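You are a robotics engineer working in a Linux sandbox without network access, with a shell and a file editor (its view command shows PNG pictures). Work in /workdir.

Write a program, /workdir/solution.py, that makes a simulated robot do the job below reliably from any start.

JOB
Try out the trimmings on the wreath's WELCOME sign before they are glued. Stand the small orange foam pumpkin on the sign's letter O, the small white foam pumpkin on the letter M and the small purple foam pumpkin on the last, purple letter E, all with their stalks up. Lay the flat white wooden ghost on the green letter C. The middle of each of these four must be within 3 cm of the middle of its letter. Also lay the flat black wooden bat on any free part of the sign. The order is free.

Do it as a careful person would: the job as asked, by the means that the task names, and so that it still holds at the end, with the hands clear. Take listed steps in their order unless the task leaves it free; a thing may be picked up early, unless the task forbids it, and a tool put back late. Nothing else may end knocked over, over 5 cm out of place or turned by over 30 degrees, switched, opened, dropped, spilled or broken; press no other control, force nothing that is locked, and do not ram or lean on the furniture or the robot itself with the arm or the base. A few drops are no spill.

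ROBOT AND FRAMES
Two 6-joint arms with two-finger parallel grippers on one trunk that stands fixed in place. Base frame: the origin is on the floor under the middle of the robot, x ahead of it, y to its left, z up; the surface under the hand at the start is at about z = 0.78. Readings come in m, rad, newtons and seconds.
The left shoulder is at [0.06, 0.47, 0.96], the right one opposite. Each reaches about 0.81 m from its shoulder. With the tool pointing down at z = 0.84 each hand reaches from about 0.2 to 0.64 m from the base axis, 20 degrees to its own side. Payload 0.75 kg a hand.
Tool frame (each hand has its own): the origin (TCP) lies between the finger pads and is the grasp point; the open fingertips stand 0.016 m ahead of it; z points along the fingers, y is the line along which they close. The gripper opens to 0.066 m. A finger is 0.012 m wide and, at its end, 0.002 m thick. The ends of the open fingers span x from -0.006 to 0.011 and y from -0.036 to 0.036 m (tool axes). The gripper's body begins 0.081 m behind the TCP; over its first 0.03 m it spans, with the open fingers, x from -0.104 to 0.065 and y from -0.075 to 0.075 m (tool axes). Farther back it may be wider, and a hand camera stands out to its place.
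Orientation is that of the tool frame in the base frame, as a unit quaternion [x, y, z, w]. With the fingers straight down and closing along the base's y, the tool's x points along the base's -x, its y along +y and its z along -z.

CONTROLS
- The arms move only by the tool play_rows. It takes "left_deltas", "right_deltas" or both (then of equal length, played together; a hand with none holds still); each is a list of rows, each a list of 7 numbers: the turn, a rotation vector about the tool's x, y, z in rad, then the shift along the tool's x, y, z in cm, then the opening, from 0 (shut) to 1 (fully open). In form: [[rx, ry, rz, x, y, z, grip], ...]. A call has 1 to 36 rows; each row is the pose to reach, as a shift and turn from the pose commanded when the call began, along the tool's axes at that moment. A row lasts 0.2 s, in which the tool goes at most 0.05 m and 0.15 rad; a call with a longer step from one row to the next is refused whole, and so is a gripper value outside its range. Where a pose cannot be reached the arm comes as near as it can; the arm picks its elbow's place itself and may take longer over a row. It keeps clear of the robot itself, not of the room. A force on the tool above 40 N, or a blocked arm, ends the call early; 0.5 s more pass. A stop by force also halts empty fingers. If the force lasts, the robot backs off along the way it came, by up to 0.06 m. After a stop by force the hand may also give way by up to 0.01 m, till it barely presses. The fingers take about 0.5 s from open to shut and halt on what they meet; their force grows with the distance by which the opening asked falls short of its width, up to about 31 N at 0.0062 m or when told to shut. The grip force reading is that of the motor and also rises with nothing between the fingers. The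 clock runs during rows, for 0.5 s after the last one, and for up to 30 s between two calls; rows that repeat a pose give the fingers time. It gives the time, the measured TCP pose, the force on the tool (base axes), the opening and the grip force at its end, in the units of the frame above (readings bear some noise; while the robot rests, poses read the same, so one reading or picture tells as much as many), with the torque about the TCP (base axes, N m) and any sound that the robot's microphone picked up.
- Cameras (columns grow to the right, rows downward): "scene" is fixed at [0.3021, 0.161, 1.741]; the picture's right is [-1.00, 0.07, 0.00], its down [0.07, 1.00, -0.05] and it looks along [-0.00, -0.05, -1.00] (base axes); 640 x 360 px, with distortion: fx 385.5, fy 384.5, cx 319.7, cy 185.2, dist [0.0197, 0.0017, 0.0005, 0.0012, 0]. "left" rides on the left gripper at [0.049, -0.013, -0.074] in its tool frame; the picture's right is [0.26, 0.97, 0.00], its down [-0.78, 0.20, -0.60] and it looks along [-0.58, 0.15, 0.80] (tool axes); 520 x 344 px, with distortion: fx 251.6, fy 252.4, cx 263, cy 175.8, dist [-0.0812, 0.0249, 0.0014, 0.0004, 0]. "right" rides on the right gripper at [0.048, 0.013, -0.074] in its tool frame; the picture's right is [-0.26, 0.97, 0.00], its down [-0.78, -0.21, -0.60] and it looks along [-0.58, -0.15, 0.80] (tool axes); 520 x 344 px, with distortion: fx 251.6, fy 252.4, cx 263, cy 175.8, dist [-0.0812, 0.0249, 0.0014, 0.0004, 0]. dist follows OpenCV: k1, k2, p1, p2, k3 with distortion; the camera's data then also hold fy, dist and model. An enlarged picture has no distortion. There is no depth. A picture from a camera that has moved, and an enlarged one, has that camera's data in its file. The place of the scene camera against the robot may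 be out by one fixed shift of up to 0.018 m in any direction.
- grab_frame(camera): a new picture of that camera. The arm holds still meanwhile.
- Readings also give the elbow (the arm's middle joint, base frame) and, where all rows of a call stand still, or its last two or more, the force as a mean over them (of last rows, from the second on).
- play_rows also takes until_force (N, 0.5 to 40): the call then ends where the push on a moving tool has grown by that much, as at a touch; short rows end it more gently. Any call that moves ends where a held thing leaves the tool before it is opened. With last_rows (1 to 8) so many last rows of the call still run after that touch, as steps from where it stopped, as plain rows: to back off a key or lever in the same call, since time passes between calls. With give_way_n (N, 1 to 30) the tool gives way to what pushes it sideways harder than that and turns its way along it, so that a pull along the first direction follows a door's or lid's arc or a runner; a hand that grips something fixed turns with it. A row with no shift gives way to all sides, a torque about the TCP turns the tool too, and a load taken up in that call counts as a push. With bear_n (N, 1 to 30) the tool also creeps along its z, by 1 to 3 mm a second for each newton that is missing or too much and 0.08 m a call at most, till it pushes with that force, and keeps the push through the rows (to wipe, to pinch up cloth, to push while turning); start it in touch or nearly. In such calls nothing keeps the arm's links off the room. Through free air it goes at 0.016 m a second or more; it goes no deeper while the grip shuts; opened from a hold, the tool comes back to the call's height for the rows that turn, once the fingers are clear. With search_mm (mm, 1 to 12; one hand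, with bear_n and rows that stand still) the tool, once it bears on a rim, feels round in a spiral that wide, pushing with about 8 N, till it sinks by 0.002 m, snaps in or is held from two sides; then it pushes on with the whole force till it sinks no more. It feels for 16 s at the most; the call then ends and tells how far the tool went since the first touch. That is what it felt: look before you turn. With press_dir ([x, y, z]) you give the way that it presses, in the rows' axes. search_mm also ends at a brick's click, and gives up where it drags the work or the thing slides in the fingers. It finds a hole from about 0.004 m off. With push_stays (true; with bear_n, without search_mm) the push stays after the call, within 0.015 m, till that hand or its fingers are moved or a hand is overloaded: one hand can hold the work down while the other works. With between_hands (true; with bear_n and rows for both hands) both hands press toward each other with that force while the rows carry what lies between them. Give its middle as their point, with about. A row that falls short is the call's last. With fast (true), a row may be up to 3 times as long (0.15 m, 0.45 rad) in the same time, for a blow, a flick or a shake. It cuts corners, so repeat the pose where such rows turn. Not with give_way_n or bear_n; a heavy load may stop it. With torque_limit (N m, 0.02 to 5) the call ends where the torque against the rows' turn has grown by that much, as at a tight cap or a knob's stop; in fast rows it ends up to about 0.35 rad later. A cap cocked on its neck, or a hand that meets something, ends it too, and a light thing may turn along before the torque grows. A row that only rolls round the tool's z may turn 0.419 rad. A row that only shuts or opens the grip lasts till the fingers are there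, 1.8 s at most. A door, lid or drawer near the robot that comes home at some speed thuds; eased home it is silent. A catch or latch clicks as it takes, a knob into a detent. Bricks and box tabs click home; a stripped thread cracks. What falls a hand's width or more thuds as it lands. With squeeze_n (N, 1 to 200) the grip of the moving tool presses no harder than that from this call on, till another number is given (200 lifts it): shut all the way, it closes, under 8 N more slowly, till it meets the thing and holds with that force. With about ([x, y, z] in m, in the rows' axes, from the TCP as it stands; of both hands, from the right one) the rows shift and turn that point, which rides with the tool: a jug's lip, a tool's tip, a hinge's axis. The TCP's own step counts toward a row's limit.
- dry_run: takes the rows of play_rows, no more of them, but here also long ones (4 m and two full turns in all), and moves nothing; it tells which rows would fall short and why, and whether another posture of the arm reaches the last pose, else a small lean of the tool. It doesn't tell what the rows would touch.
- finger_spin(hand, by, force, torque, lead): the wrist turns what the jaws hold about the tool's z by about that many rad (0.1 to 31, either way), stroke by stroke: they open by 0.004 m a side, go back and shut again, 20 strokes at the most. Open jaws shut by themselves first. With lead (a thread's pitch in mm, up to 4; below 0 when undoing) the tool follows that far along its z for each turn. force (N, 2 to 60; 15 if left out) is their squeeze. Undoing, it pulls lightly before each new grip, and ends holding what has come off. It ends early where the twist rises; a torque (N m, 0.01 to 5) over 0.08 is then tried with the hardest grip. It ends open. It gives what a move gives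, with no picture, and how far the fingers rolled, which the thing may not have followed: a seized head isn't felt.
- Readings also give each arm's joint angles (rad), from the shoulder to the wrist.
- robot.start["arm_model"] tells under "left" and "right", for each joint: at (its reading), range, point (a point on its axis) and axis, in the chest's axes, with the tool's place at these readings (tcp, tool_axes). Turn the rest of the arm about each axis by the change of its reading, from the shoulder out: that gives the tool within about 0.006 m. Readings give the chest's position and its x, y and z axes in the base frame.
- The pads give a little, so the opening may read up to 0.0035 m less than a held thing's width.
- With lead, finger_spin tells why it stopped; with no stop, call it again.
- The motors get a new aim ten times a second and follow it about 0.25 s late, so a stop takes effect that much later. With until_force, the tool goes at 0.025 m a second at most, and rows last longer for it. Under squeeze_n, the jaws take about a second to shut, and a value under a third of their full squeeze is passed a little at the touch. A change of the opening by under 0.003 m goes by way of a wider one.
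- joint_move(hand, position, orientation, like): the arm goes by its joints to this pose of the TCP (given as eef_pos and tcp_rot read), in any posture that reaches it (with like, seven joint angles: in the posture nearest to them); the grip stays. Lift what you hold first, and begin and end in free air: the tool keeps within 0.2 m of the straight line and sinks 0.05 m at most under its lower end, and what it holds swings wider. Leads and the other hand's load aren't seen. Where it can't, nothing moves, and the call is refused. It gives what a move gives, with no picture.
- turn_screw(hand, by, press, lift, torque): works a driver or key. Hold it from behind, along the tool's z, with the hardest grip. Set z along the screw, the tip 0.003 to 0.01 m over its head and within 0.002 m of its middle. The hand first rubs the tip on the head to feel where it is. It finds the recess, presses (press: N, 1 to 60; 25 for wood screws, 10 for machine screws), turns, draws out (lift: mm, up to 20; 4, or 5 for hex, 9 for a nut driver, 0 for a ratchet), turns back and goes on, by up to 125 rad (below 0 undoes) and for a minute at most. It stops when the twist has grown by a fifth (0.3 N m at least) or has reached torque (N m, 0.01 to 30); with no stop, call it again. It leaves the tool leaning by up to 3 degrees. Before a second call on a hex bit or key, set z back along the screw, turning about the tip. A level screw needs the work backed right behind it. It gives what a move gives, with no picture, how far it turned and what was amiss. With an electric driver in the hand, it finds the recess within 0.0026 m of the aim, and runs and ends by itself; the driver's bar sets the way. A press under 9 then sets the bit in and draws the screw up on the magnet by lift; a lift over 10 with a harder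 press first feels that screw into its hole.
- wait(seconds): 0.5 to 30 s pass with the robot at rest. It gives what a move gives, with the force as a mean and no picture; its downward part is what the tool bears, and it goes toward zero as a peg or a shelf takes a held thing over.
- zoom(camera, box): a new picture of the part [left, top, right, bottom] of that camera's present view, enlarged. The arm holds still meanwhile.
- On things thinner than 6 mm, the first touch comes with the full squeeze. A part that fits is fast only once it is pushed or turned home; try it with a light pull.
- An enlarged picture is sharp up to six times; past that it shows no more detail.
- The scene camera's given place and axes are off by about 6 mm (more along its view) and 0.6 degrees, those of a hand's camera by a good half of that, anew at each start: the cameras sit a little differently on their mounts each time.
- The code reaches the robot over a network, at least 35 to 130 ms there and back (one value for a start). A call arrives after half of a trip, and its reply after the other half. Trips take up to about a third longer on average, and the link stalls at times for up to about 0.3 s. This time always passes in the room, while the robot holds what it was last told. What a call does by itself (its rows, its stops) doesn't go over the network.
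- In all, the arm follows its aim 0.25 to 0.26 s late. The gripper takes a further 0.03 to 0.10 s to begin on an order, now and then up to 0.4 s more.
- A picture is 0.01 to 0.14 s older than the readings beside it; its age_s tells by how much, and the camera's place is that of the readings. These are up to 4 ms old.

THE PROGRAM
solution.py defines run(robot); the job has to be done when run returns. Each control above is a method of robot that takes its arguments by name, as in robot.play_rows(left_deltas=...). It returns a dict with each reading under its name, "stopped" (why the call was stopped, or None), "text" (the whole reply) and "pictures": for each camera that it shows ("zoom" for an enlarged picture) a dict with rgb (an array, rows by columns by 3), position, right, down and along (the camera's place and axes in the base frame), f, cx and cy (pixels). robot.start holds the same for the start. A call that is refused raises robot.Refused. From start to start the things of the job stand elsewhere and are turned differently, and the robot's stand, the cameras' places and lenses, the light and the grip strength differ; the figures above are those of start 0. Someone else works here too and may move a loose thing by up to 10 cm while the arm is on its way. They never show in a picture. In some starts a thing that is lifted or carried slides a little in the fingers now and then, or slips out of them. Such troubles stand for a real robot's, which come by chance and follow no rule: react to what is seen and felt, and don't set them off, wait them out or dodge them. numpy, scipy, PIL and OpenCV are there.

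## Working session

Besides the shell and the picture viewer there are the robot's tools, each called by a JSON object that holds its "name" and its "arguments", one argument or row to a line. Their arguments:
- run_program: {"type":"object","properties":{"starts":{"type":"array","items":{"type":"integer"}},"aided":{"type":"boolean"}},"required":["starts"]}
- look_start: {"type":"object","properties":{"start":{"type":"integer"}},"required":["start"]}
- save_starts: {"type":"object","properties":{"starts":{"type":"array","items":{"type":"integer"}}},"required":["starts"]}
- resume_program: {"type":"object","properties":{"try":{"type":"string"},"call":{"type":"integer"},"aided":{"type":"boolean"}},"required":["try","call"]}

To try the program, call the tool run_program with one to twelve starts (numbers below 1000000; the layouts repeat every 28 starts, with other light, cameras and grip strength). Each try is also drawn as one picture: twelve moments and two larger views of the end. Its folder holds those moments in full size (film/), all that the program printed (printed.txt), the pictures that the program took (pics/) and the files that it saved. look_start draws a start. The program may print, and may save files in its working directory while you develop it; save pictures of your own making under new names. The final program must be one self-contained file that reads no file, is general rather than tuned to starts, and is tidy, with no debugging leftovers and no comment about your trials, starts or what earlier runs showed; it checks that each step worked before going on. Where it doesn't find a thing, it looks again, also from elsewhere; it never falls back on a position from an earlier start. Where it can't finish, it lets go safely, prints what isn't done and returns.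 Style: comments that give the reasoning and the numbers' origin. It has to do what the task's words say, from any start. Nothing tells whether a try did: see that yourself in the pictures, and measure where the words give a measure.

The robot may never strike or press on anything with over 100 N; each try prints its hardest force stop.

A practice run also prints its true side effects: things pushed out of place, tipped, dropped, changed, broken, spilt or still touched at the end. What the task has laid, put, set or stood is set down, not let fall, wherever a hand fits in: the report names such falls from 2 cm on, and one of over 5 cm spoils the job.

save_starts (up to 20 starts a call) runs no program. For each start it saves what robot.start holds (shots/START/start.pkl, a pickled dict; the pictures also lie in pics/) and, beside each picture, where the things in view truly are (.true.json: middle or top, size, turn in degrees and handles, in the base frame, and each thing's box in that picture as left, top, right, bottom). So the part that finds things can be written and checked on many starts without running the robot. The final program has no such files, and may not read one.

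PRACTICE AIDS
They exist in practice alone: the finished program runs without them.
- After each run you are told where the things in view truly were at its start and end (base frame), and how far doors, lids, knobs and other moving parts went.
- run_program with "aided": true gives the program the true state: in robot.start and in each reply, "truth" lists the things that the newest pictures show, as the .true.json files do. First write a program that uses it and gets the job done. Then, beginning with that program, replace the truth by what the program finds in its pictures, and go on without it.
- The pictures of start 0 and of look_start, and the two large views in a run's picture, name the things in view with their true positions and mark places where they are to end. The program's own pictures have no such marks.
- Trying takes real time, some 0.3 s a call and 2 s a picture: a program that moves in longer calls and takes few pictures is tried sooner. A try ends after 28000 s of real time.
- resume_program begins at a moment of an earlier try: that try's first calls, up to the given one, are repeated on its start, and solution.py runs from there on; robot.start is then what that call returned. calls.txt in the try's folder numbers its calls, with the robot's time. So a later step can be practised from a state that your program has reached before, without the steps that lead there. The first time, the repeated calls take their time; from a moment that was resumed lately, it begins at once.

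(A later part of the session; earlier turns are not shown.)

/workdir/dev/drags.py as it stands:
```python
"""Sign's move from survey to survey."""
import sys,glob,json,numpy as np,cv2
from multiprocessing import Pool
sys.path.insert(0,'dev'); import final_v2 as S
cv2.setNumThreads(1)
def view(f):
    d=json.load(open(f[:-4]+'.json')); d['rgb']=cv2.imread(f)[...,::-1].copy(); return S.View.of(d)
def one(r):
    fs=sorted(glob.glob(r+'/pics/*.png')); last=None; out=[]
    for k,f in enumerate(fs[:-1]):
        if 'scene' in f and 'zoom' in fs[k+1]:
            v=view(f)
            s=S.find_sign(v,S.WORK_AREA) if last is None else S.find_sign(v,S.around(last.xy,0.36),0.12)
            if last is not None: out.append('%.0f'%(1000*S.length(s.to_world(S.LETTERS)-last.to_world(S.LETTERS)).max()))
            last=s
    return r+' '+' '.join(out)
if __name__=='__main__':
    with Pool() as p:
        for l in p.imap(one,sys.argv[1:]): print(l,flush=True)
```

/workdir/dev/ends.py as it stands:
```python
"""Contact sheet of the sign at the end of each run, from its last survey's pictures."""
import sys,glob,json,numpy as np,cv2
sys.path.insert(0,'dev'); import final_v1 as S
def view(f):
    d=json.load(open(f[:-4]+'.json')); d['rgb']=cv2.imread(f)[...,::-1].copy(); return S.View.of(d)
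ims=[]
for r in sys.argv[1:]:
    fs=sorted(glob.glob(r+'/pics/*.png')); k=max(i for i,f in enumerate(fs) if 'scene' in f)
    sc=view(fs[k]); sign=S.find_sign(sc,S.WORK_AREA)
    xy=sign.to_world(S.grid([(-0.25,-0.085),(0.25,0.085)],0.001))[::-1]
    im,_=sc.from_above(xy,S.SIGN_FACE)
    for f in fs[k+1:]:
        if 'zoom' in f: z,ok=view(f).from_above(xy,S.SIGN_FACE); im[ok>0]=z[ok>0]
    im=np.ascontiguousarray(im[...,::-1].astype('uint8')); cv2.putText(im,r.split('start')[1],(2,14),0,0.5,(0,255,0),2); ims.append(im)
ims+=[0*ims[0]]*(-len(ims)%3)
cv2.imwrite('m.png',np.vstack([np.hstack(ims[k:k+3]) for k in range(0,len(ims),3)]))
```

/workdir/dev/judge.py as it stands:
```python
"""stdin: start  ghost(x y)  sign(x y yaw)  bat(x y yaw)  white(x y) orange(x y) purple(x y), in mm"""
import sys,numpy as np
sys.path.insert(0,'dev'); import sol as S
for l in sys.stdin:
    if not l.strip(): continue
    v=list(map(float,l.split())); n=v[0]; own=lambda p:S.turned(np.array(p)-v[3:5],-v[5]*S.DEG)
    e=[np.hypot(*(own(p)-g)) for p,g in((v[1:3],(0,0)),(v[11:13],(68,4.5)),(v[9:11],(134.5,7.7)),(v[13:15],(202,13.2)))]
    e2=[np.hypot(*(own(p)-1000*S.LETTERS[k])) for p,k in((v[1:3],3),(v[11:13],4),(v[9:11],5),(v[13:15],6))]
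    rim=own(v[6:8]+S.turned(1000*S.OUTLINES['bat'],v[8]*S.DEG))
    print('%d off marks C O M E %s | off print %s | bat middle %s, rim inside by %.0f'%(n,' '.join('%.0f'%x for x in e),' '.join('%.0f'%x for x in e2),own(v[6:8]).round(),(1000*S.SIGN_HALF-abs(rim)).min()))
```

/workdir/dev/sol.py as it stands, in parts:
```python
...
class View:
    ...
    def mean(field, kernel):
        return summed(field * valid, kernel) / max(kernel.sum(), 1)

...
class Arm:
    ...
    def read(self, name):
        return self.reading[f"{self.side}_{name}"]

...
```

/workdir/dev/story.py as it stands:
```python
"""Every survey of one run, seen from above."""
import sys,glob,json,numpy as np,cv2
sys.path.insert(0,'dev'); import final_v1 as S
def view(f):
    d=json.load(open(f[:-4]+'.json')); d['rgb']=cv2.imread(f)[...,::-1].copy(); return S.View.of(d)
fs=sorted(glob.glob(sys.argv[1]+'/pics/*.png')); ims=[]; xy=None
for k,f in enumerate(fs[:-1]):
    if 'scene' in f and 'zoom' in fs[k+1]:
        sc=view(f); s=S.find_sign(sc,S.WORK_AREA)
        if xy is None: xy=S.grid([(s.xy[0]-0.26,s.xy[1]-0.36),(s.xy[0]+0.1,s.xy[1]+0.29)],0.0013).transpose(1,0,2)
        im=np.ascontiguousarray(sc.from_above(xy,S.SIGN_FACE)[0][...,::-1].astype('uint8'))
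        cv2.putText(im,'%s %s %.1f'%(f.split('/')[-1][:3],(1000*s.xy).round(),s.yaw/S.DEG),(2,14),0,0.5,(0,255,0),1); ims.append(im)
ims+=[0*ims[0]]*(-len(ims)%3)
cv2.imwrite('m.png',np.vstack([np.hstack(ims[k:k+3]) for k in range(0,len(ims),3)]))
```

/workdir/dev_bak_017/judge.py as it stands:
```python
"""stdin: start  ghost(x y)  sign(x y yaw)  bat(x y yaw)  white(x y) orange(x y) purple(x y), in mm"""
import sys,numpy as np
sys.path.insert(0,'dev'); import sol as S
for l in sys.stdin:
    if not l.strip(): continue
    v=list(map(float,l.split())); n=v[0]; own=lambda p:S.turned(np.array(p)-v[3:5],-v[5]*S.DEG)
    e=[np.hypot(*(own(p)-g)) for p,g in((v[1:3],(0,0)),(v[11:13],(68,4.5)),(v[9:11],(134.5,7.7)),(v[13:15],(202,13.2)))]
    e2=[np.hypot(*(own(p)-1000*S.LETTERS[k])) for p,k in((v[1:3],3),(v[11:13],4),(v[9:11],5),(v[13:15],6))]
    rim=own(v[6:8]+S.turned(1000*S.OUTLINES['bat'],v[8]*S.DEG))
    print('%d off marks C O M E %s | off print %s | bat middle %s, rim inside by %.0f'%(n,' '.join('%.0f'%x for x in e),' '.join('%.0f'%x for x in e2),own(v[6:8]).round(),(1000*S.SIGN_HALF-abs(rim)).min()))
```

{"name": "run_program", "arguments": {
  "starts": [138,158,166,169,157,174]
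}}

```text
start 138: the program ran to its end; ended at 453 s after 228 calls; force stops 0; side effects: none; picture: runs/032_start138/film.png
truly, at the start (base frame, m): wooden ghost middle [0.393, 0.275, 0.781], turned -79.0 degrees; welcome sign middle [0.515, 0.247, 0.783], turned -96.0 degrees; wooden bat middle [0.388, 0.467, 0.781], turned 19.0 degrees; foam pumpkin middle [0.401, -0.076, 0.804], turned -171.0 degrees; sign face top [0.503, 0.127, 0.784], turned -96.0 degrees; foam pumpkin middle [0.328, 0.155, 0.804], turned -6.0 degrees; foam pumpkin middle [0.501, -0.167, 0.804], turned -144.0 degrees; tied mesh curl middle [0.827, 0.258, 0.824], its own corners [[0.808, 0.318, 0.803], [0.874, 0.231, 0.826], [0.859, 0.215, 0.824], [0.77, 0.272, 0.812]], 82% lying open
truly, at the end (base frame, m): wooden ghost middle [0.524, 0.244, 0.786], turned -110.0 degrees; welcome sign middle [0.518, 0.244, 0.783], turned -96.0 degrees; wooden bat middle [0.536, 0.414, 0.786], turned -1.0 degrees; foam pumpkin middle [0.514, 0.123, 0.808], turned 175.0 degrees; sign face top [0.506, 0.123, 0.784], turned -96.0 degrees; foam pumpkin middle [0.516, 0.178, 0.808], turned -56.0 degrees; foam pumpkin middle [0.51, 0.056, 0.808], turned -116.0 degrees
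Fetching the white pumpkin: it has to be taken another way
All five trimmings are in place.

start 158: the program ran to its end; ended at 372 s after 174 calls; force stops 0; side effects: none; picture: runs/032_start158/film.png
truly, at the start (base frame, m): wooden ghost middle [0.319, 0.195, 0.781], turned 92.0 degrees; welcome sign middle [0.48, 0.064, 0.783], turned -87.0 degrees; wooden bat middle [0.397, 0.476, 0.781], turned -12.0 degrees; foam pumpkin middle [0.295, -0.148, 0.804], turned 18.0 degrees; sign face top [0.486, -0.057, 0.784], turned -88.0 degrees; foam pumpkin middle [0.277, 0.115, 0.804], turned -3.0 degrees; foam pumpkin middle [0.401, -0.278, 0.804], turned -160.0 degrees
truly, at the end (base frame, m): wooden ghost middle [0.494, 0.063, 0.786], turned 51.0 degrees; welcome sign middle [0.487, 0.064, 0.783], turned -87.0 degrees; wooden bat middle [0.482, 0.23, 0.786], turned -18.0 degrees; foam pumpkin middle [0.5, -0.075, 0.809], turned 49.0 degrees; sign face top [0.493, -0.057, 0.784], turned -88.0 degrees; foam pumpkin middle [0.495, 0.006, 0.809], turned -23.0 degrees; foam pumpkin middle [0.514, -0.132, 0.809], turned -159.0 degrees
Fetching the ghost: it is no longer where it was
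All five trimmings are in place.

start 166: the program ran to its end; ended at 414 s after 178 calls; force stops 0; side effects: none; picture: runs/032_start166/film.png
truly, at the start (base frame, m): wooden ghost middle [0.393, 0.275, 0.781], turned -79.0 degrees; welcome sign middle [0.515, 0.247, 0.783], turned -96.0 degrees; wooden bat middle [0.388, 0.467, 0.781], turned 19.0 degrees; foam pumpkin middle [0.401, -0.076, 0.804], turned -171.0 degrees; sign face top [0.503, 0.127, 0.784], turned -96.0 degrees; foam pumpkin middle [0.328, 0.155, 0.804], turned -6.0 degrees; foam pumpkin middle [0.501, -0.167, 0.804], turned -144.0 degrees
truly, at the end (base frame, m): wooden ghost middle [0.524, 0.252, 0.786], turned -111.0 degrees; welcome sign middle [0.517, 0.249, 0.783], turned -96.0 degrees; wooden bat middle [0.54, 0.416, 0.786], turned 0.0 degrees; foam pumpkin middle [0.519, 0.126, 0.808], turned 169.0 degrees; sign face top [0.504, 0.128, 0.784], turned -97.0 degrees; foam pumpkin middle [0.52, 0.182, 0.808], turned -37.0 degrees; foam pumpkin middle [0.512, 0.059, 0.808], turned -121.0 degrees
Fetching the purple pumpkin: it is no longer where it was
All five trimmings are in place.

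start 169: the program ran to its end; ended at 375 s after 179 calls; force stops 0; side effects: none; picture: runs/032_start169/film.png
truly, at the start (base frame, m): wooden ghost middle [0.324, 0.228, 0.781], turned 171.0 degrees; welcome sign middle [0.534, 0.06, 0.783], turned -90.0 degrees; wooden bat middle [0.503, 0.375, 0.781], turned -48.0 degrees; foam pumpkin middle [0.368, -0.21, 0.804], turned 66.0 degrees; sign face top [0.534, -0.062, 0.784], turned -91.0 degrees; foam pumpkin middle [0.401, 0.108, 0.804], turned -99.0 degrees; foam pumpkin middle [0.462, -0.395, 0.804], turned 94.0 degrees
truly, at the end (base frame, m): wooden ghost middle [0.536, 0.06, 0.786], turned -130.0 degrees; welcome sign middle [0.534, 0.06, 0.783], turned -90.0 degrees; wooden bat middle [0.537, 0.183, 0.786], turned -40.0 degrees; foam pumpkin middle [0.541, -0.075, 0.809], turned 115.0 degrees; sign face top [0.534, -0.062, 0.784], turned -91.0 degrees; foam pumpkin middle [0.535, -0.001, 0.808], turned -83.0 degrees; foam pumpkin middle [0.546, -0.141, 0.809], turned 97.0 degrees
Fetching the ghost: it is no longer where it was
All five trimmings are in place.

start 157: the program ran to its end; ended at 596 s after 257 calls; force stops 0; side effects: none; picture: runs/032_start157/film.png
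truly, at the start (base frame, m): wooden ghost middle [0.276, 0.152, 0.781], turned 5.0 degrees; welcome sign middle [0.463, 0.019, 0.783], turned 82.0 degrees; wooden bat middle [0.425, 0.357, 0.781], turned -140.0 degrees; foam pumpkin middle [0.276, -0.176, 0.804], turned 28.0 degrees; sign face top [0.48, 0.139, 0.784], turned 81.0 degrees; foam pumpkin middle [0.297, -0.006, 0.804], turned 16.0 degrees; foam pumpkin middle [0.416, -0.373, 0.804], turned 97.0 degrees
truly, at the end (base frame, m): wooden ghost middle [0.461, 0.024, 0.786], turned -58.0 degrees; welcome sign middle [0.463, 0.019, 0.783], turned 82.0 degrees; wooden bat middle [0.434, -0.088, 0.785], turned 60.0 degrees; foam pumpkin middle [0.474, 0.153, 0.809], turned 45.0 degrees; sign face top [0.48, 0.139, 0.784], turned 81.0 degrees; foam pumpkin middle [0.469, 0.088, 0.809], turned -16.0 degrees; foam pumpkin middle [0.478, 0.218, 0.809], turned 176.0 degrees
All five trimmings are in place.

start 174: the program ran to its end; ended at 341 s after 156 calls; force stops 0; side effects: none; picture: runs/032_start174/film.png
truly, at the start (base frame, m): wooden ghost middle [0.366, 0.199, 0.781], turned -98.0 degrees; welcome sign middle [0.484, 0.11, 0.783], turned -90.0 degrees; wooden bat middle [0.392, 0.459, 0.781], turned -73.0 degrees; foam pumpkin middle [0.275, -0.126, 0.804], turned -4.0 degrees; sign face top [0.484, -0.012, 0.784], turned -91.0 degrees; foam pumpkin middle [0.276, 0.028, 0.804], turned 17.0 degrees; foam pumpkin middle [0.414, -0.264, 0.804], turned 164.0 degrees
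truly, at the end (base frame, m): wooden ghost middle [0.488, 0.111, 0.786], turned -119.0 degrees; welcome sign middle [0.487, 0.113, 0.783], turned -90.0 degrees; wooden bat middle [0.489, 0.208, 0.786], turned -40.0 degrees; foam pumpkin middle [0.493, -0.023, 0.809], turned 25.0 degrees; sign face top [0.486, -0.009, 0.784], turned -91.0 degrees; foam pumpkin middle [0.487, 0.046, 0.808], turned 16.0 degrees; foam pumpkin middle [0.492, -0.088, 0.809], turned 167.0 degrees; flat striped mesh piece middle [0.612, 0.7, 0.782], its own corners [[0.517, 0.827, 0.787], [0.517, 0.573, 0.79], [0.707, 0.573, 0.79], [0.708, 0.827, 0.787]], 100% lying open
All five trimmings are in place.
```

```bash
cd /workdir && python3 dev/judge.py <<'E'
138 524 244 518 244 -96 536 414 -1 514 123 516 178 510 56
158 494 63 487 64 -87 482 230 -18 500 -75 495 6 514 -132
166 524 252 517 249 -96 540 416 0 519 126 520 182 512 59
169 536 60 534 60 -90 537 183 -40 541 -75 535 -1 546 -141
157 461 24 463 19 82 434 -88 60 474 153 469 88 478 218
174 488 111 487 113 -90 489 208 -40 493 -23 487 46 492 -88
E
timeout 400 python3 dev/drags.py runs/032_*; python3 dev/ends.py runs/032_*; cat dev/x_far.py; ls runs/032_start157; grep -h "^plan" runs/032_start157/out.txt | head -40
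```

```text
138 off marks C O M E 6 2 14 14 | off print 5 3 8 6 | bat middle [-171.    0.], rim inside by 32
158 off marks C O M E 7 10 5 6 | off print 6 7 11 4 | bat middle [-166.    4.], rim inside by 32
166 off marks C O M E 8 6 14 13 | off print 7 8 10 4 | bat middle [-168.    5.], rim inside by 27
169 off marks C O M E 2 8 1 2 | off print 1 4 6 8 | bat middle [-123.    3.], rim inside by 38
157 off marks C O M E 5 1 0 3 | off print 5 5 5 6 | bat middle [-110.   14.], rim inside by 36
174 off marks C O M E 2 5 2 8 | off print 2 4 7 12 | bat middle [-95.   2.], rim inside by 38
runs/032_start138 1 1 1 1 1 1 4 1 5
runs/032_start157 0 5 5 0 0 1 0 1 0
runs/032_start158 1 1 1 1 2 5 1
runs/032_start166 1 1 1 1 2 1 2 1
runs/032_start169 1 1 1 0 0 0 1
runs/032_start174 1 1 2 1 1 5

_calibrate = Job.calibrate
def _messed(job):
    view = _calibrate(job)
    rng = np.random.default_rng(int(1e5 * job.sign.xy[0]))
    def put(name, place_of, leans):
        nonlocal view
        for n in TRIMMINGS: job.find(view, n, WORK_AREA)
        thing = job.things[name]
        cost, grasp = cheapest([job.surroundings(name).plan_pick(a, thing, l) for a in job.arms for l in leans])
        if not np.isfinite(cost): return
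        arm = grasp.arm
        try:
            grasp = job.pick_up(job.line_up(grasp))
            place = place_of(grasp)
            arm.go(arm.aim() + [0, 0, 0.025, 0, 0], place + [0, 0, 0.02, 0, 0], within=0.003, speed=0.1)
            job.let_go(grasp)
        except Setback as e:
            print("mess", name, e)
        job.expected.clear()
        view = job.survey()
    def at_edge(gap, turn):
        def place_of(grasp):
            t, s = grasp.thing, job.sign
            d = min((wrapped(s.yaw + turn + k * np.pi - t.yaw) for k in (0, 1)), key=lambda d: abs(wrapped(grasp.aim[3] + d + 0.6)))
            yaw = grasp.aim[3] + d
            load = grasp.load(yaw, grasp.aim[4])
            xy = np.array([0.2, s.xy[1] + (0.17 if t.name == "bat" else 0.075)])
            while s.inset(xy + load[:, :2]).max() < -gap: xy[0] += 0.001
            return grasp.arm.aim_at(np.r_[xy, grasp.aim[2] + 0.004], yaw, grasp.aim[4])
        return place_of
    def far(beyond):
        def place_of(grasp):
            xy = job.sign.xy + [beyond, 0.015]
            yaw = grasp.arm.heading(xy)
            for lean in LEANS[:7]:
                aim = np.r_[xy, grasp.aim[2] + 0.022, yaw, lean]
                if length(grasp.arm.within_reach(aim + np.r_[turned([0.015, 0], yaw), 0, 0, 0])[:2] - xy) > 0.0149 and length(grasp.arm.within_reach(aim) - aim) == 0: break
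            return aim
        return place_of
    k = rng.integers(2)
    put("bat", at_edge([0.001, -0.014][k], 0), [0])
    put("ghost", far(0.058), [0])
    debug("truth", "messed")
    debug("MESSED")
    return view
Job.calibrate = _messed
calls.txt
film
film.png
log.pkl
out.txt
pics
printed.txt
solution.py
plan ghost cost 4.3 left [311.8 151.2 796.    0.5   0. ] relay False
plan purple pumpkin cost 3.0 right [ 425.8 -366.9  803.8   10.    20. ] relay left
plan purple pumpkin cost 0.1 left [342.5  69.4 803.  -80.    0. ] relay False
plan white pumpkin cost 3.0 right [ 281.7 -168.4  803.8   60.    20. ] relay left
plan white pumpkin cost 0.2 left [341.6  66.6 803.  -90.    0. ] relay False
plan orange pumpkin cost 1.8 left [304.6  -0.4 803.3 -60.    5. ] relay False
plan bat cost 2.8 left [435.1 368.6 796.   40.    0. ] relay right
plan bat cost 0.2 right [305.3 -14.1 796.  100.    0. ] relay False
```

View /workdir/m.png

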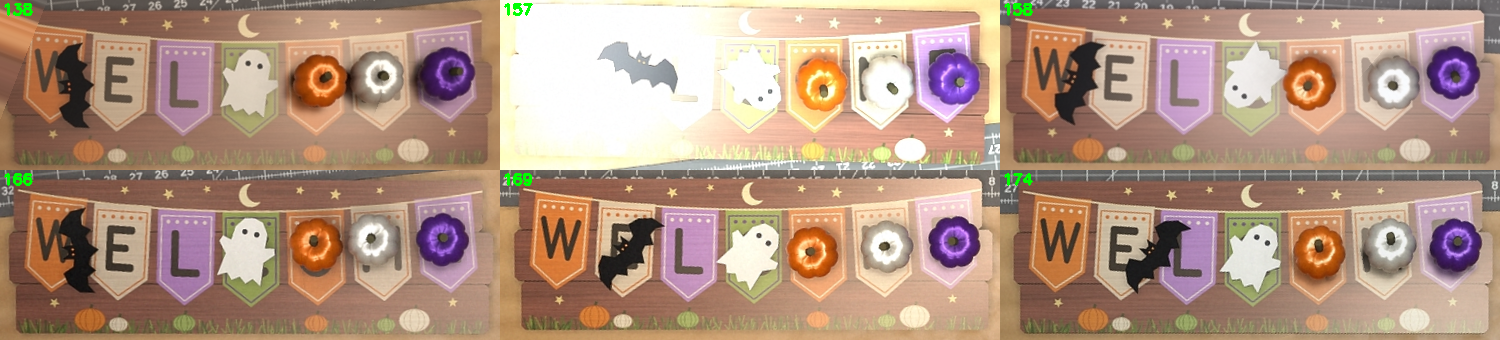

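```bash
cd /workdir && cat dev/x_far.py >> solution.py && python3 -c "import solution"
```

```text
(no output)
```

{"name": "run_program", "arguments": {
  "starts": [138,141,158,164]
}}

```text
start 138: the program ran to its end; ended at 589 s after 288 calls; force stops 0; side effects: none; picture: runs/033_start138/film.png
truly, at the start (base frame, m): wooden ghost middle [0.393, 0.275, 0.781], turned -79.0 degrees; welcome sign middle [0.515, 0.247, 0.783], turned -96.0 degrees; wooden bat middle [0.388, 0.467, 0.781], turned 19.0 degrees; foam pumpkin middle [0.401, -0.076, 0.804], turned -171.0 degrees; sign face top [0.503, 0.127, 0.784], turned -96.0 degrees; foam pumpkin middle [0.328, 0.155, 0.804], turned -6.0 degrees; foam pumpkin middle [0.501, -0.167, 0.804], turned -144.0 degrees; tied mesh curl middle [0.827, 0.258, 0.824], its own corners [[0.808, 0.318, 0.803], [0.874, 0.231, 0.826], [0.859, 0.215, 0.824], [0.77, 0.272, 0.812]], 82% lying open
truly, at the end (base frame, m): wooden ghost middle [0.522, 0.242, 0.786], turned -110.0 degrees; welcome sign middle [0.516, 0.245, 0.783], turned -96.0 degrees; wooden bat middle [0.525, 0.325, 0.786], turned -31.0 degrees; foam pumpkin middle [0.508, 0.126, 0.808], turned -179.0 degrees; sign face top [0.502, 0.124, 0.784], turned -97.0 degrees; foam pumpkin middle [0.514, 0.178, 0.808], turned -46.0 degrees; foam pumpkin middle [0.509, 0.053, 0.808], turned -113.0 degrees
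Fetching the ghost: the fingers met something on the way down
Fetching the ghost: the fingers met something on the way down
All five trimmings are in place.

start 141: the program ran to its end; ended at 618 s after 256 calls; force stops 0; side effects: none; picture: runs/033_start141/film.png
truly, at the start (base frame, m): wooden ghost middle [0.324, 0.228, 0.781], turned 171.0 degrees; welcome sign middle [0.534, 0.06, 0.783], turned -90.0 degrees; wooden bat middle [0.503, 0.375, 0.781], turned -48.0 degrees; foam pumpkin middle [0.368, -0.21, 0.804], turned 65.0 degrees; sign face top [0.534, -0.062, 0.784], turned -91.0 degrees; foam pumpkin middle [0.401, 0.108, 0.804], turned -99.0 degrees; foam pumpkin middle [0.462, -0.395, 0.804], turned 94.0 degrees
truly, at the end (base frame, m): wooden ghost middle [0.526, 0.061, 0.786], turned -139.0 degrees; welcome sign middle [0.525, 0.057, 0.783], turned -89.0 degrees; wooden bat middle [0.526, 0.168, 0.786], turned -40.0 degrees; foam pumpkin middle [0.537, -0.074, 0.809], turned 75.0 degrees; sign face top [0.528, -0.064, 0.784], turned -89.0 degrees; foam pumpkin middle [0.534, -0.014, 0.809], turned -81.0 degrees; foam pumpkin middle [0.542, -0.144, 0.809], turned 103.0 degrees
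mess ghost the fingers missed it
Fetching the ghost: stopped in row 17 (left hand): the held thing left the tool; the commanded pose is now the measured one
Fetching the purple pumpkin: it is no longer where it was
Fetching the bat: the fingers missed it
Fetching the bat: the fingers missed it
All five trimmings are in place.

start 158: the program ran to its end; ended at 575 s after 261 calls; force stops 0; side effects: none; picture: runs/033_start158/film.png
truly, at the start (base frame, m): wooden ghost middle [0.319, 0.195, 0.781], turned 92.0 degrees; welcome sign middle [0.48, 0.064, 0.783], turned -87.0 degrees; wooden bat middle [0.397, 0.476, 0.781], turned -12.0 degrees; foam pumpkin middle [0.295, -0.148, 0.804], turned 18.0 degrees; sign face top [0.486, -0.057, 0.784], turned -88.0 degrees; foam pumpkin middle [0.277, 0.115, 0.804], turned -3.0 degrees; foam pumpkin middle [0.401, -0.278, 0.804], turned -160.0 degrees
truly, at the end (base frame, m): wooden ghost middle [0.533, 0.077, 0.787], turned 50.0 degrees; welcome sign middle [0.471, 0.061, 0.783], turned -87.0 degrees; wooden bat middle [0.466, 0.184, 0.786], turned -46.0 degrees; foam pumpkin middle [0.491, -0.069, 0.809], turned 34.0 degrees; sign face top [0.477, -0.06, 0.784], turned -88.0 degrees; foam pumpkin middle [0.481, -0.001, 0.809], turned -24.0 degrees; foam pumpkin middle [0.488, -0.139, 0.809], turned -161.0 degrees
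Fetching the bat: stopped in row 4 (left hand): the held thing left the tool; the commanded pose is now the measured one
Fetching the ghost: the fingers missed it
Not in place: ghost

start 164: the program ran to its end; ended at 531 s after 243 calls; force stops 0; side effects: none; picture: runs/033_start164/film.png
truly, at the start (base frame, m): wooden ghost middle [0.298, 0.265, 0.781], turned 85.0 degrees; welcome sign middle [0.479, 0.078, 0.783], turned 90.0 degrees; wooden bat middle [0.412, 0.472, 0.781], turned 9.0 degrees; foam pumpkin middle [0.293, -0.034, 0.804], turned 6.0 degrees; sign face top [0.479, 0.199, 0.784], turned 89.0 degrees; foam pumpkin middle [0.332, 0.034, 0.804], turned 81.0 degrees; foam pumpkin middle [0.356, -0.172, 0.804], turned -81.0 degrees
truly, at the end (base frame, m): wooden ghost middle [0.484, 0.073, 0.786], turned 51.0 degrees; welcome sign middle [0.477, 0.077, 0.783], turned 90.0 degrees; wooden bat middle [0.461, -0.008, 0.785], turned -42.0 degrees; foam pumpkin middle [0.468, 0.207, 0.808], turned 15.0 degrees; sign face top [0.477, 0.198, 0.784], turned 89.0 degrees; foam pumpkin middle [0.473, 0.14, 0.808], turned 81.0 degrees; foam pumpkin middle [0.463, 0.272, 0.808], turned -41.0 degrees; flat striped mesh piece middle [0.612, 0.7, 0.782], its own corners [[0.517, 0.827, 0.787], [0.517, 0.573, 0.79], [0.707, 0.573, 0.79], [0.707, 0.827, 0.787]], 100% lying open
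mess bat it is no longer where it was
Fetching the bat: stopped in row 15 (left hand): the held thing left the tool; the commanded pose is now the measured one
All five trimmings are in place.
```

```bash
cd /workdir && grep -nE "^(plan|grip|MESSED|Fetch|find.*ghost)" runs/033_start158/out.txt | cut -c1-220 | head -70; python3 dev/story.py runs/033_start158
```

```text
77:plan ghost cost 13.5 left [550.4 102.2 801.2 -38.   10. ] relay False
78:plan purple pumpkin cost 0.4 right [ 429.3 -278.8  803.5   30.    10. ] relay False
104:plan ghost cost 14.8 left [551.2  99.4 801.2 -38.   10. ] relay False
105:plan white pumpkin cost 0.8 right [ 318.8 -146.6  803.8   50.    20. ] relay False
133:plan ghost cost 14.9 left [551.2  99.  801.2 -38.   10. ] relay False
134:plan white pumpkin cost 1.1 right [522.8 -80.9 807.8  90.   20. ] relay False
168:plan ghost cost 14.9 left [551.2  99.  801.2 -38.   10. ] relay False
169:plan orange pumpkin cost 3.4 left [300.6 118.7 804.1 -30.   30. ] relay False
198:plan ghost cost 14.8 left [551.2  99.4 801.2 -38.   10. ] relay False
199:plan bat cost 8.3 left [424.4 235.2 796.  -84.    0. ] relay False
221:plan ghost cost 12.3 left [545.2  99.8 801.2 -38.   10. ] relay False
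222:plan bat cost 9.8 left [430.1 215.1 800.  -84.    0. ] relay False
249:plan ghost cost 9.6 left [538.  101.  801.2 -38.   10. ] relay False
270:plan ghost cost inf None None relay False
```

View /workdir/m.png

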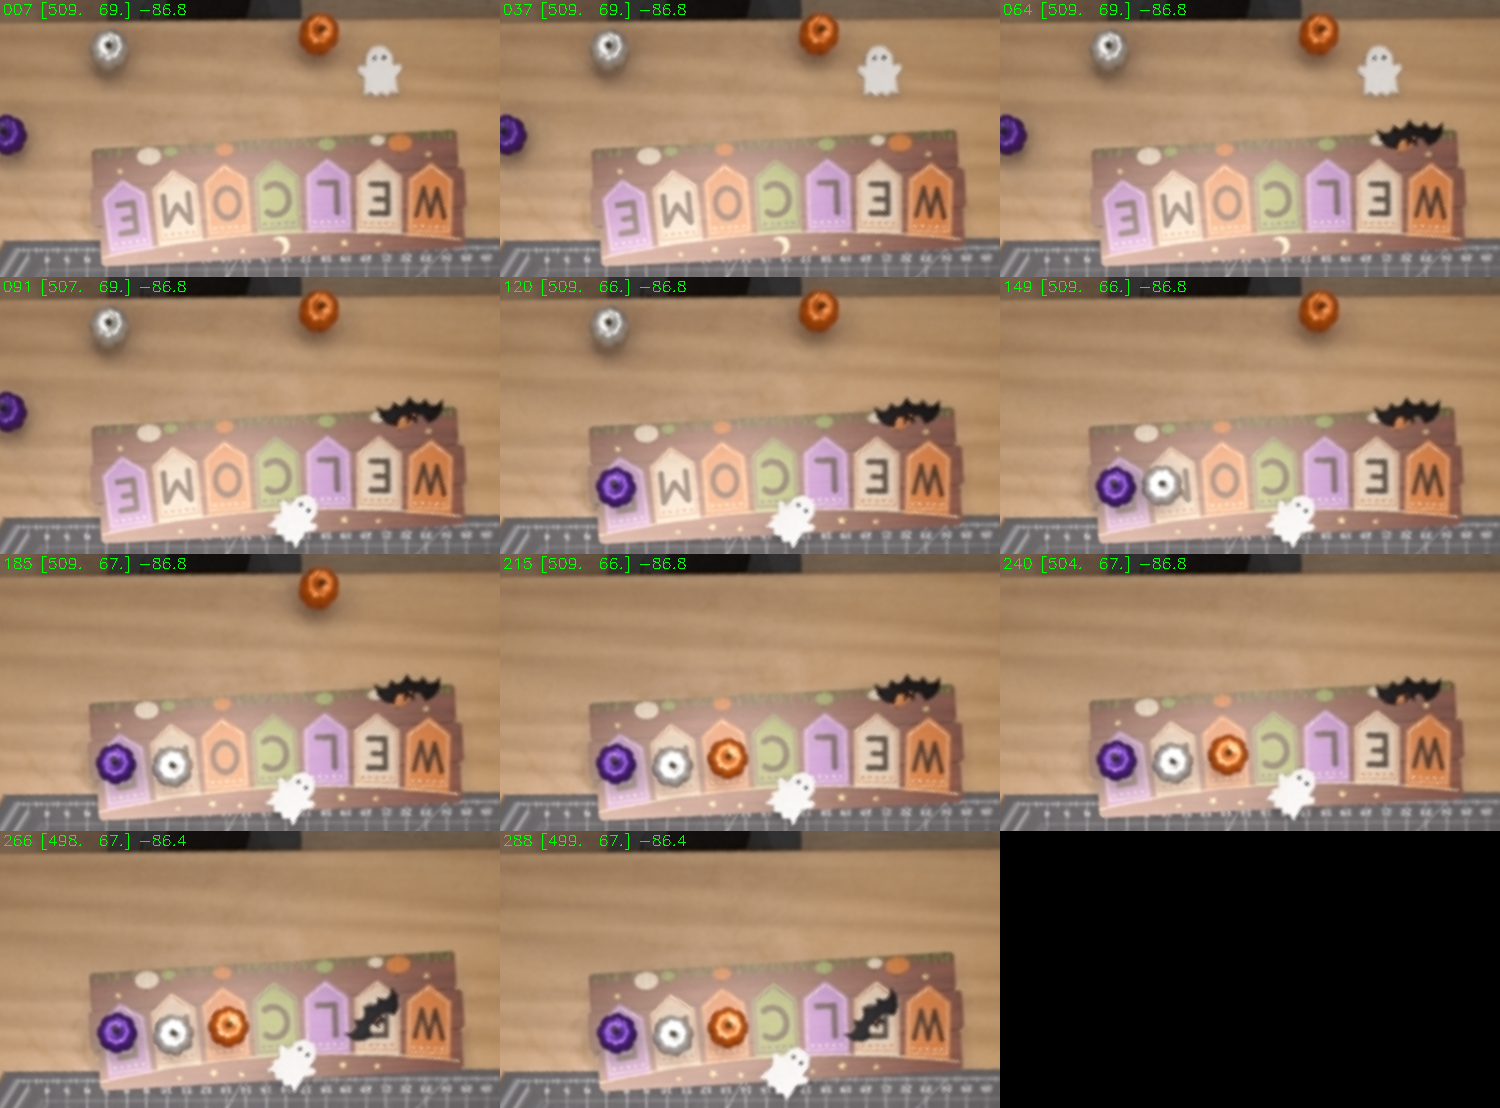

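```bash
cd /workdir && sed -n 104,168p runs/033_start158/out.txt | cut -c1-230; cat dev/p4_debug.py
```

```text
plan ghost cost 14.8 left [551.2  99.4 801.2 -38.   10. ] relay False
plan white pumpkin cost 0.8 right [ 318.8 -146.6  803.8   50.    20. ] relay False
    move r [ 303. -165.  870.   50.   20.] err [ 0.4  0.6  1.2 -0.4  0.1] lead [ -2.  -1.   1.  11.  -4. -13.] F [1.2, 1.7, 7.3] t 248.3 dir [1 1 1 0 0 1] wp 27
  find#32 H white pumpkin [ 322.8 -141.6] yaw -180 score 1.03/0.38 up 1 tilt 0 same 0.00
    move r [ 315. -151.  841.   50.   20.] err [ 2.3  1.9  0.7 -0.1  0.4] lead [  1.  -5. -14.  -7.   1.   6.] F [-8.6, -9.4, 3.9] t 250.7 dir [0 1 0 1 0 0] wp 22
    move r [ 315. -151.  841.   50.   20.] err [ 0.5 -0.7 -0.4 -0.  -0.5] lead [  3. -36.   6.  -6.  -4.   8.] F [5.8, 8.6, -7.2] t 252.1 dir [1 0 1 0 1 1] wp 23
  find#33 H white pumpkin [ 324.4 -142. ] yaw -180 score 1.01/0.69 up 1 tilt 0 same 0.00
    move r [ 326. -141.  804.   50.   20.] err [ 0.2  2.   2.6  0.1 -0.1] lead [ -2.  -0.  -9.  -4. -13.   6.] F [-5.9, -7.7, 4.7] t 254.7 dir [0 1 0 0 0 1] wp 18
  grip white pumpkin w 44.6 f 11.2 off [1.3 1.7 2.9] F [-4.8, -6.9, 5.0] t 256.9
    move r [527. -66. 837.  70.  20.] err [ 0.4  0.8 -0.1 -0.  -0.1] lead [ -2.  -9. -10.   2.  -2.  -2.] F [-16.4, -12.6, 0.5] t 261.3 dir [0 1 0 1 1 0] wp 52
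  grip white pumpkin w 44.6 f 10.7 off [ 0.4  0.8 25.9] F [-16.4, -12.6, 0.5] t 261.3
  find#34 S sign [510.  67.] yaw -86 score 0.45/0.00 up 1 tilt 0 same 0.00
    move r [527. -65. 817.  70.  20.] err [-0.9 -1.4  0.1 -0.1 -0.4] lead [-2. -4. -0.  7. -3. -7.] F [4.4, 3.5, 5.6] t 266.2 dir [0 1 1 1 0 0] wp 50
    nudge -3.0 at [526.6 -66.6 813. ] ez 808.9 F [4.4, 2.9, 5.8] T [-0.32, 0.21, 0.09]
    nudge -3.0 at [526.5 -66.9 809.3] ez 806.3 F [3.8, 3.5, 5.2] T [-0.25, 0.23, 0.07]
    nudge -3.0 at [526.8 -66.5 807.8] ez 804.3 F [3.0, 1.8, 6.1] T [-0.31, 0.3, 0.1]
    nudge -3.0 at [527.2 -65.8 807.6] ez 804.0 F [3.7, 2.2, 8.3] T [-0.33, 0.32, 0.1]
    nudge 9.3 at [526.7 -66.1 807.5] ez 803.8 F [2.7, 3.4, 2.5] T [0.15, -0.29, -0.05]
    move r [526. -66. 811.  70.  20.] err [-0.2 -2.1 -1.9 -0.2 -0.3] lead [  0. -52.  -3.   2.   2.  -2.] F [17.9, 14.7, -6.9] t 275.1 dir [0 0 1 0 1 1] wp 49
  grip white pumpkin w 66.1 f 0.1 off [0. 0. 0.] F [17.2, 14.7, -7.1] t 276.5
    move r [525. -69. 879.  69.  19.] err [ 1.2 -0.1  0.5 -0.2 -0.1] lead [ -1. -55.  -7.   3.  -4.  -3.] F [-0.5, -1.9, -8.8] t 279.0 dir [0 0 0 0 1 1] wp 58
    move r [526. -69. 930.  69.  19.] err [-0.1  0.9 -0.4  0.5  0.1] lead [ -2. -56.  -6.  -1.  -3.   8.] F [0.1, -0.4, -9.1] t 280.8 dir [0 0 0 0 1 1] wp 65
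    move r [ 220. -700. 1000.  -45.    0.] err [-1.1 -1.1 -1.1 -0.1  0.5] lead [  6.  -1. -15.  -1.   9.   5.] F [-5.2, 9.3, -7.0] t 287.1 dir [0 1 0 0 1 0] wp 74
  find#35 S sign [511.   65.6] yaw -86 score 0.44/0.00 up 1 tilt 0 same 0.00
  find#36 S ghost [562.8  90. ] yaw 52 score 0.90/0.44 up 1 tilt 0 same 0.25
  find#37 S purple pumpkin [ 524.5 -139.4] yaw -180 score 1.12/0.00 up 1 tilt 0 same 0.12
  find#38 S white pumpkin [522.8 -82.7] yaw -180 score 0.94/0.56 up 1 tilt 0 same 0.08
  find#39 S orange pumpkin [299.6 119.2] yaw -180 score 1.16/0.00 up 1 tilt 0 same 0.00
  find#40 S bat [424.  238.8] yaw -84 score 0.93/0.41 up 1 tilt 0 same 0.00
plan ghost cost 14.9 left [551.2  99.  801.2 -38.   10. ] relay False
plan white pumpkin cost 1.1 right [522.8 -80.9 807.8  90.   20. ] relay False
    move r [ 523. -105.  874.   90.   20.] err [-0.9 -2.3 -0.3 -0.  -0.4] lead [ 2. -4. -1.  4. -4. -2.] F [4.0, 1.1, 5.6] t 307.8 dir [1 1 1 1 0 0] wp 61
  find#41 H white pumpkin [524.8 -80.7] yaw -180 score 0.90/0.50 up 1 tilt 0 same 0.08
    move r [ 521. -103.  874.   80.   20.] err [-2.   0.6 -2.  -0.  -0.1] lead [-2. -5. -6.  3.  3. -5.] F [4.1, 2.5, 6.2] t 310.5 dir [1 1 1 1 0 0] wp 56
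  find#42 H white pumpkin [523.2 -82.3] yaw -180 score 0.82/0.46 up 1 tilt 0 same 0.18
    move r [ 523. -104.  874.   90.   20.] err [-0.6  0.4  0.6 -0.1 -0.1] lead [-4. -2. -7.  7.  3. -9.] F [3.2, 2.7, 6.4] t 313.3 dir [0 1 1 1 0 0] wp 61
  find#43 H white pumpkin [523.6 -79.9] yaw -180 score 0.90/0.51 up 1 tilt 0 same 0.00
    move r [ 520. -102.  874.   80.   20.] err [ 0.5  1.2  0.6  0.1 -0. ] lead [-1. -7.  5.  5. -5. -8.] F [3.8, 2.4, 5.7] t 315.9 dir [1 1 1 1 0 0] wp 56
  find#44 H white pumpkin [524.  -79.9] yaw -180 score 0.85/0.48 up 1 tilt 0 same 0.03
    move r [522. -92. 845.  80.  20.] err [-1.  -1.8 -2.2 -0.1 -0.3] lead [  1.  -7. -11.   3.  -6.  -7.] F [-16.4, -12.4, 3.2] t 318.1 dir [1 1 0 1 0 0] wp 54
    move r [522. -92. 845.  80.  20.] err [-0.1  0.2  1.3  0.3 -0.1] lead [ -1. -50. -11.   5.  -2.  -5.] F [1.9, 0.6, -7.4] t 319.5 dir [1 0 0 0 1 0] wp 53
  find#45 H white pumpkin [522.8 -81.5] yaw -180 score 0.88/0.49 up 1 tilt 0 same 0.12
    move r [523. -80. 808.  80.  20.] err [-0.3 -1.8 -0.8  0.  -0.1] lead [  2.  -5. -16.   3.  -4.  -2.] F [-16.3, -12.7, 4.2] t 322.1 dir [1 1 0 1 0 0] wp 50
  grip white pumpkin w 47.2 f 11.7 off [ 1.  -0.5 -0.3] F [-5.6, -3.6, 3.5] t 324.4
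    move r [527. -65. 834.  70.  20.] err [ 0.2 -0.6  0.3  0.3  0.2] lead [ -1. -52.  -3.  -0.   0.   4.] F [16.4, 14.3, -5.4] t 329.4 dir [0 0 1 1 1 0] wp 51
  grip white pumpkin w 47.2 f 11.3 off [ 0.2 -0.6 26.3] F [16.4, 14.3, -5.4] t 329.4
  find#46 S sign [508.8  66.4] yaw -87 score 0.45/0.00 up 1 tilt 0 same 0.00
    move r [527. -66. 814.  70.  20.] err [ 1.4 -0.5  0.8 -0.3  0. ] lead [ 0. -7.  2.  3. -6. -4.] F [1.5, 0.8, 5.0] t 334.1 dir [0 1 1 1 0 0] wp 49
    nudge -3.0 at [529.  -65.9 812.8] ez 808.8 F [2.5, 2.5, 5.5] T [-0.25, 0.22, 0.05]
    nudge -3.0 at [528.2 -66.6 808.6] ez 805.9 F [4.5, 3.5, 5.9] T [-0.27, 0.24, 0.05]
    nudge -3.0 at [528.5 -66.2 807.1] ez 803.7 F [1.0, 0.7, 7.1] T [-0.27, 0.3, 0.08]
    nudge -3.0 at [528.6 -65.8 807. ] ez 803.6 F [-2.7, -2.3, 9.2] T [-0.29, 0.35, 0.03]
    nudge 10.1 at [528.3 -65.8 807. ] ez 803.5 F [2.4, 2.2, 1.9] T [0.25, -0.31, -0.06]
    move r [528. -67. 811.  70.  20.] err [ 0.7 -0.3 -1.2  0.   0. ] lead [ -0. -56.  -9.  -0.   1.   4.] F [0.2, -0.2, -8.8] t 342.9 dir [0 0 0 1 1 0] wp 48
  grip white pumpkin w 66.1 f 0.1 off [0. 0. 0.] F [1.1, 1.1, -7.7] t 344.5
    move r [530. -67. 882.  70.  20.] err [-0.7  0.2 -2.4 -0.1 -0.1] lead [ -2. -56. -12.   1.   0.   3.] F [0.5, -0.6, -9.3] t 347.0 dir [0 0 0 0 1 1] wp 57
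    move r [529. -67. 930.  70.  20.] err [ 0.6 -0.6  1.8 -0.3  0.2] lead [ -1. -50. -14.   3.   2.  -0.] F [3.6, 1.9, -7.2] t 348.8 dir [0 0 0 0 1 1] wp 65
    move r [ 220. -700. 1000.  -45.    0.] err [-1.1 -0.4  1.1 -0.   0.3] lead [  6.   2. -14.  -1.   2.   8.] F [-5.1, 9.8, -4.8] t 355.2 dir [0 1 0 0 1 0] wp 75
  find#47 S sign [511.   65.6] yaw -86 score 0.45/0.00 up 1 tilt 0 same 0.00
  find#48 S ghost [562.8  90. ] yaw 52 score 0.90/0.37 up 1 tilt 0 same 0.25
  find#49 S purple pumpkin [ 524.  -138.8] yaw -180 score 1.13/0.00 up 1 tilt 0 same 0.15
  find#50 S white pumpkin [527.7 -69.3] yaw -180 score 1.04/0.00 up 1 tilt 0 same 0.06
  find#51 S orange pumpkin [299.6 119.2] yaw -180 score 1.16/0.00 up 1 tilt 0 same 0.00
  find#52 S bat [424.  238.8] yaw -84 score 0.93/0.38 up 1 tilt 0 same 0.00
plan ghost cost 14.9 left [551.2  99.  801.2 -38.   10. ] relay False


import pickle, time
np.set_printoptions(precision=1, suppress=True, linewidth=200)
_LOG, _TXT, _VIEWS, _STATE = [], [], {}, {}
def debug(kind, *a):
    if kind == "find":
        view, name, area, known, found = a[:5]
        found = sorted(found, key=lambda t: (t is not a[-1], -t.score))
        if id(view.rgb) not in _VIEWS:
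            _VIEWS[id(view.rgb)] = (view, dict(vars(view), rgb=cv2.imencode(".jpg", view.rgb, [cv2.IMWRITE_JPEG_QUALITY, 97, cv2.IMWRITE_JPEG_SAMPLING_FACTOR, cv2.IMWRITE_JPEG_SAMPLING_FACTOR_444])[1], usable=cv2.imencode(".png", view.usable)[1]))
        _LOG.append((_VIEWS[id(view.rgb)][1], name, area, {k: dict(vars(v)) for k, v in known.items()}, [dict(vars(f)) for f in found], _STATE.get("truth")))
        f = found[0]
        _TXT.append("  find#%d %s %s %s yaw %.0f score %.2f/%.2f %s" % (len(_LOG) - 1, "S" if view.position[2] > 1.4 else "H", name, 1000 * f.xy, f.yaw / DEG, f.score, max([g.score for g in found if length(g.xy - f.xy) > .02 and getattr(g, "same", 0) <= 0.6], default=0), "up %d tilt %.0f same %.2f" % (f.tilt == 0, f.tilt / DEG, getattr(f, "same", 0))))
    elif kind == "move":
        arm, aim, lead = a
        u = np.array([1000] * 3 + [1 / DEG] * 2)
        _TXT.append("    move %s %s err %s lead %s F %s t %s dir %s wp %.0f" % (arm.side[0], (aim * u).round(), (arm.aim() - arm.within_reach(aim)) * u, (1000 * lead).round(), arm.read("contact_force"), arm.reading["clock"], arm.rising, arm.joints()[4] / DEG))
    elif kind == "truth":
        if _STATE["robot"].start.get("truth"):
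            t = _STATE["robot"].grab_frame(camera="scene")["truth"]
            _TXT.append("  TRUE %-8s" % a[0] + " ".join("%s %s" % (x["name"].split()[-1][:5], [int(round(1000 * c)) for c in x["centre"]]) + ("%.0f" % x["yaw"] if "sign" in x["name"] else "") for x in t if x["name"].startswith(("wooden", "foam", "welcome"))).replace(", ", ","))
    elif kind == "cues":
        _STATE["cues"] = a
    elif kind == "same":
        a[0].same = a[1]
    elif kind == "nudge":
        arm, rise = a
        _TXT.append("    nudge %.1f at %s ez %.1f F %s T %s" % (1000 * rise, 1000 * arm.aim()[:3], 1000 * arm.read("eef_pos")[2], arm.read("contact_force"), arm.read("wrist_torque")))
    elif kind == "cal":
        arm, fit, n = a
        _TXT.append("cal %s n %d %s\n   res %s tips %s" % (arm.side, n, (1000 * fit.x).round(), np.abs(fit.fun[:6 * n]).reshape(-1, 6).max(axis=1), fit.fun[6 * n:6 * n + 4]))
    elif kind == "grip":
        arm, name, aim = a
        _TXT.append("  grip %s w %.1f f %s off %s F %s t %s" % (name, 1000 * arm.read("gripper_width"), arm.read("finger_force"), 1000 * (arm.aim() - aim)[:3], arm.read("contact_force"), arm.reading["clock"]))
        if _STATE.get("pics"): arm.look()
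    elif kind == "plan":
        name, cost, arm, pick, relay = a
        _TXT.append("plan %s cost %.1f %s %s relay %s" % (name, cost, arm and arm.side, arm and pick * ([1000] * 3 + [1 / DEG] * 2), relay and relay.side or False))
    else:
        _TXT.append("  %s %s" % (kind, " ".join(map(str, a))))
class _Spy:
    def __init__(self, r): self._r = r
    def __getattr__(self, n):
        f = getattr(self._r, n)
        if n in ("start", "Refused"): return f
        def g(**k):
            r = f(**k)
            if r.get("pictures"): _STATE["truth"] = r.get("truth")
            odd = [l for l in r["text"].split("\n") if not l.startswith(("clock", "left_", "right_", "chest", "stops so far", "left joints allow", "right joints allow", "taken")) and "times; it has" not in l]
            if odd or r["stopped"]: _TXT.append("!! %s t %s" % ([o.split("(the readings")[0].split("; the commanded")[0] for o in odd], r.get("clock")))
            return r
        return g
_run = run
def run(robot):
    _STATE["pics"], _STATE["robot"] = PICS, robot
    try:
        _run(_Spy(robot))
    finally:
        open("out.txt", "w").write("\n".join(_TXT) + "\n")
        pickle.dump(_LOG, open("log.pkl", "wb"))
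```

```bash
cd /workdir && cat > dev/rel.py <<'E'
import sys,re,glob,numpy as np
def nums(s): return np.array([float(x) for x in re.findall(r'-?\d+\.?\d*',s)])
for pat in sys.argv[1:]:
    rows=[]
    for f in sorted(glob.glob(pat+'/out.txt')):
        L=open(f).read().split('\n'); st=None
        for i,l in enumerate(L):
            m=re.match(r'  grip (\w+ pumpkin) w ([\d.]+)',l)
            if m and float(m[2])<55 and float(m[2])>30 and 'move' in L[i-1] and abs(nums(l.split('off')[1])[2])>15:
                aim=nums(L[i-1].split('[')[1].split(']')[0]); st=(m[1],float(m[2]),aim)
            if st and re.match(r'  find#\d+ S '+st[0],l):
                p=nums(l.split('[')[1].split(']')[0]); a=st[2]; d=p-a[:2]; c,s=np.cos(np.radians(a[3])),np.sin(np.radians(a[3]))
                rows.append((st[1],a[4],d[0]*c+d[1]*s,-d[0]*s+d[1]*c)); 
                if np.hypot(*d)>8: print(f,st[0],np.round(rows[-1],1))
                st=None
    r=np.array(rows); print(pat,len(r),'mean',r.mean(0).round(1),'std',r.std(0).round(1))
E
python3 dev/rel.py 'runs/02[0-9]_*' 'runs/028_*' 'runs/03[23]_*'
```

```text
runs/028_start138/out.txt purple pumpkin [ 45.8  25.  -11.1   6.5]
runs/028_start138/out.txt white pumpkin [ 44.9  30.  -13.8   5.7]
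runs/028_start158/out.txt purple pumpkin [ 45.5  10.  -11.9   0.5]
runs/028_start158/out.txt white pumpkin [ 45.   20.  -15.4  -8.7]
runs/028_start158/out.txt orange pumpkin [45.9 30.  -8.3  3.8]
runs/028_start166/out.txt purple pumpkin [ 46.8  25.  -10.1   4.8]
runs/028_start166/out.txt purple pumpkin [ 47.2  25.  -11.1   1.1]
runs/028_start166/out.txt white pumpkin [ 44.8  30.  -17.5  10.4]
runs/028_start166/out.txt orange pumpkin [46.6  5.  -7.4 -3.8]
runs/028_start169/out.txt white pumpkin [ 47.5  25.  -11.3   2.9]
runs/028_start28014/out.txt purple pumpkin [48.4 20.  -8.4 -1.8]
runs/029_start138/out.txt purple pumpkin [ 45.3  25.  -16.6   6.4]
runs/029_start138/out.txt white pumpkin [ 44.2  30.  -17.5   7.8]
runs/029_start138/out.txt purple pumpkin [46.7 25.  -8.6  5.6]
runs/029_start158/out.txt purple pumpkin [ 46.6  10.  -10.   -5.8]
runs/029_start158/out.txt white pumpkin [ 45.4  20.  -12.4  -9.6]
runs/02[0-9]_* 77 mean [47.7 11.8 -4.4  0.4] std [ 1.3 11.7  4.8  3.2]
runs/028_start138/out.txt purple pumpkin [ 45.8  25.  -11.1   6.5]
runs/028_start138/out.txt white pumpkin [ 44.9  30.  -13.8   5.7]
runs/028_start158/out.txt purple pumpkin [ 45.5  10.  -11.9   0.5]
runs/028_start158/out.txt white pumpkin [ 45.   20.  -15.4  -8.7]
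runs/028_start158/out.txt orange pumpkin [45.9 30.  -8.3  3.8]
runs/028_start166/out.txt purple pumpkin [ 46.8  25.  -10.1   4.8]
runs/028_start166/out.txt purple pumpkin [ 47.2  25.  -11.1   1.1]
runs/028_start166/out.txt white pumpkin [ 44.8  30.  -17.5  10.4]
runs/028_start166/out.txt orange pumpkin [46.6  5.  -7.4 -3.8]
runs/028_start169/out.txt white pumpkin [ 47.5  25.  -11.3   2.9]
runs/028_start28014/out.txt purple pumpkin [48.4 20.  -8.4 -1.8]
runs/028_* 34 mean [47.4 12.4 -5.2  0.3] std [ 1.4 11.4  5.1  3.3]
runs/032_start138/out.txt purple pumpkin [ 46.2  25.  -11.1  -0.1]
runs/032_start138/out.txt white pumpkin [ 45.3  15.  -12.2   3.4]
runs/032_start157/out.txt purple pumpkin [ 48.6  20.  -10.4  -0.9]
runs/032_start157/out.txt white pumpkin [ 45.1  20.  -13.9  -0.7]
runs/032_start158/out.txt white pumpkin [ 45.5  20.  -15.4  -0.2]
runs/032_start158/out.txt orange pumpkin [46.3 30.  -7.3  7.3]
runs/032_start166/out.txt purple pumpkin [47.2 15.  -9.1 -0.2]
runs/032_start166/out.txt purple pumpkin [ 47.2  25.  -10.8   1.2]
runs/032_start166/out.txt white pumpkin [47.2 30.  -9.7  4.3]
runs/032_start174/out.txt purple pumpkin [ 47.3  15.  -11.4   5. ]
runs/033_start138/out.txt purple pumpkin [46.5 25.  -8.  -1.4]
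runs/033_start138/out.txt white pumpkin [ 44.6  30.  -12.7   2.4]
runs/033_start141/out.txt purple pumpkin [48.8 15.  -8.4 -0.9]
runs/033_start158/out.txt purple pumpkin [ 45.7  10.  -13.   -2.4]
runs/033_start158/out.txt white pumpkin [ 44.6  20.  -17.1  -1.8]
runs/03[23]_* 38 mean [47.1 15.8 -6.3  0.2] std [ 1.2 11.2  4.8  2.5]
```

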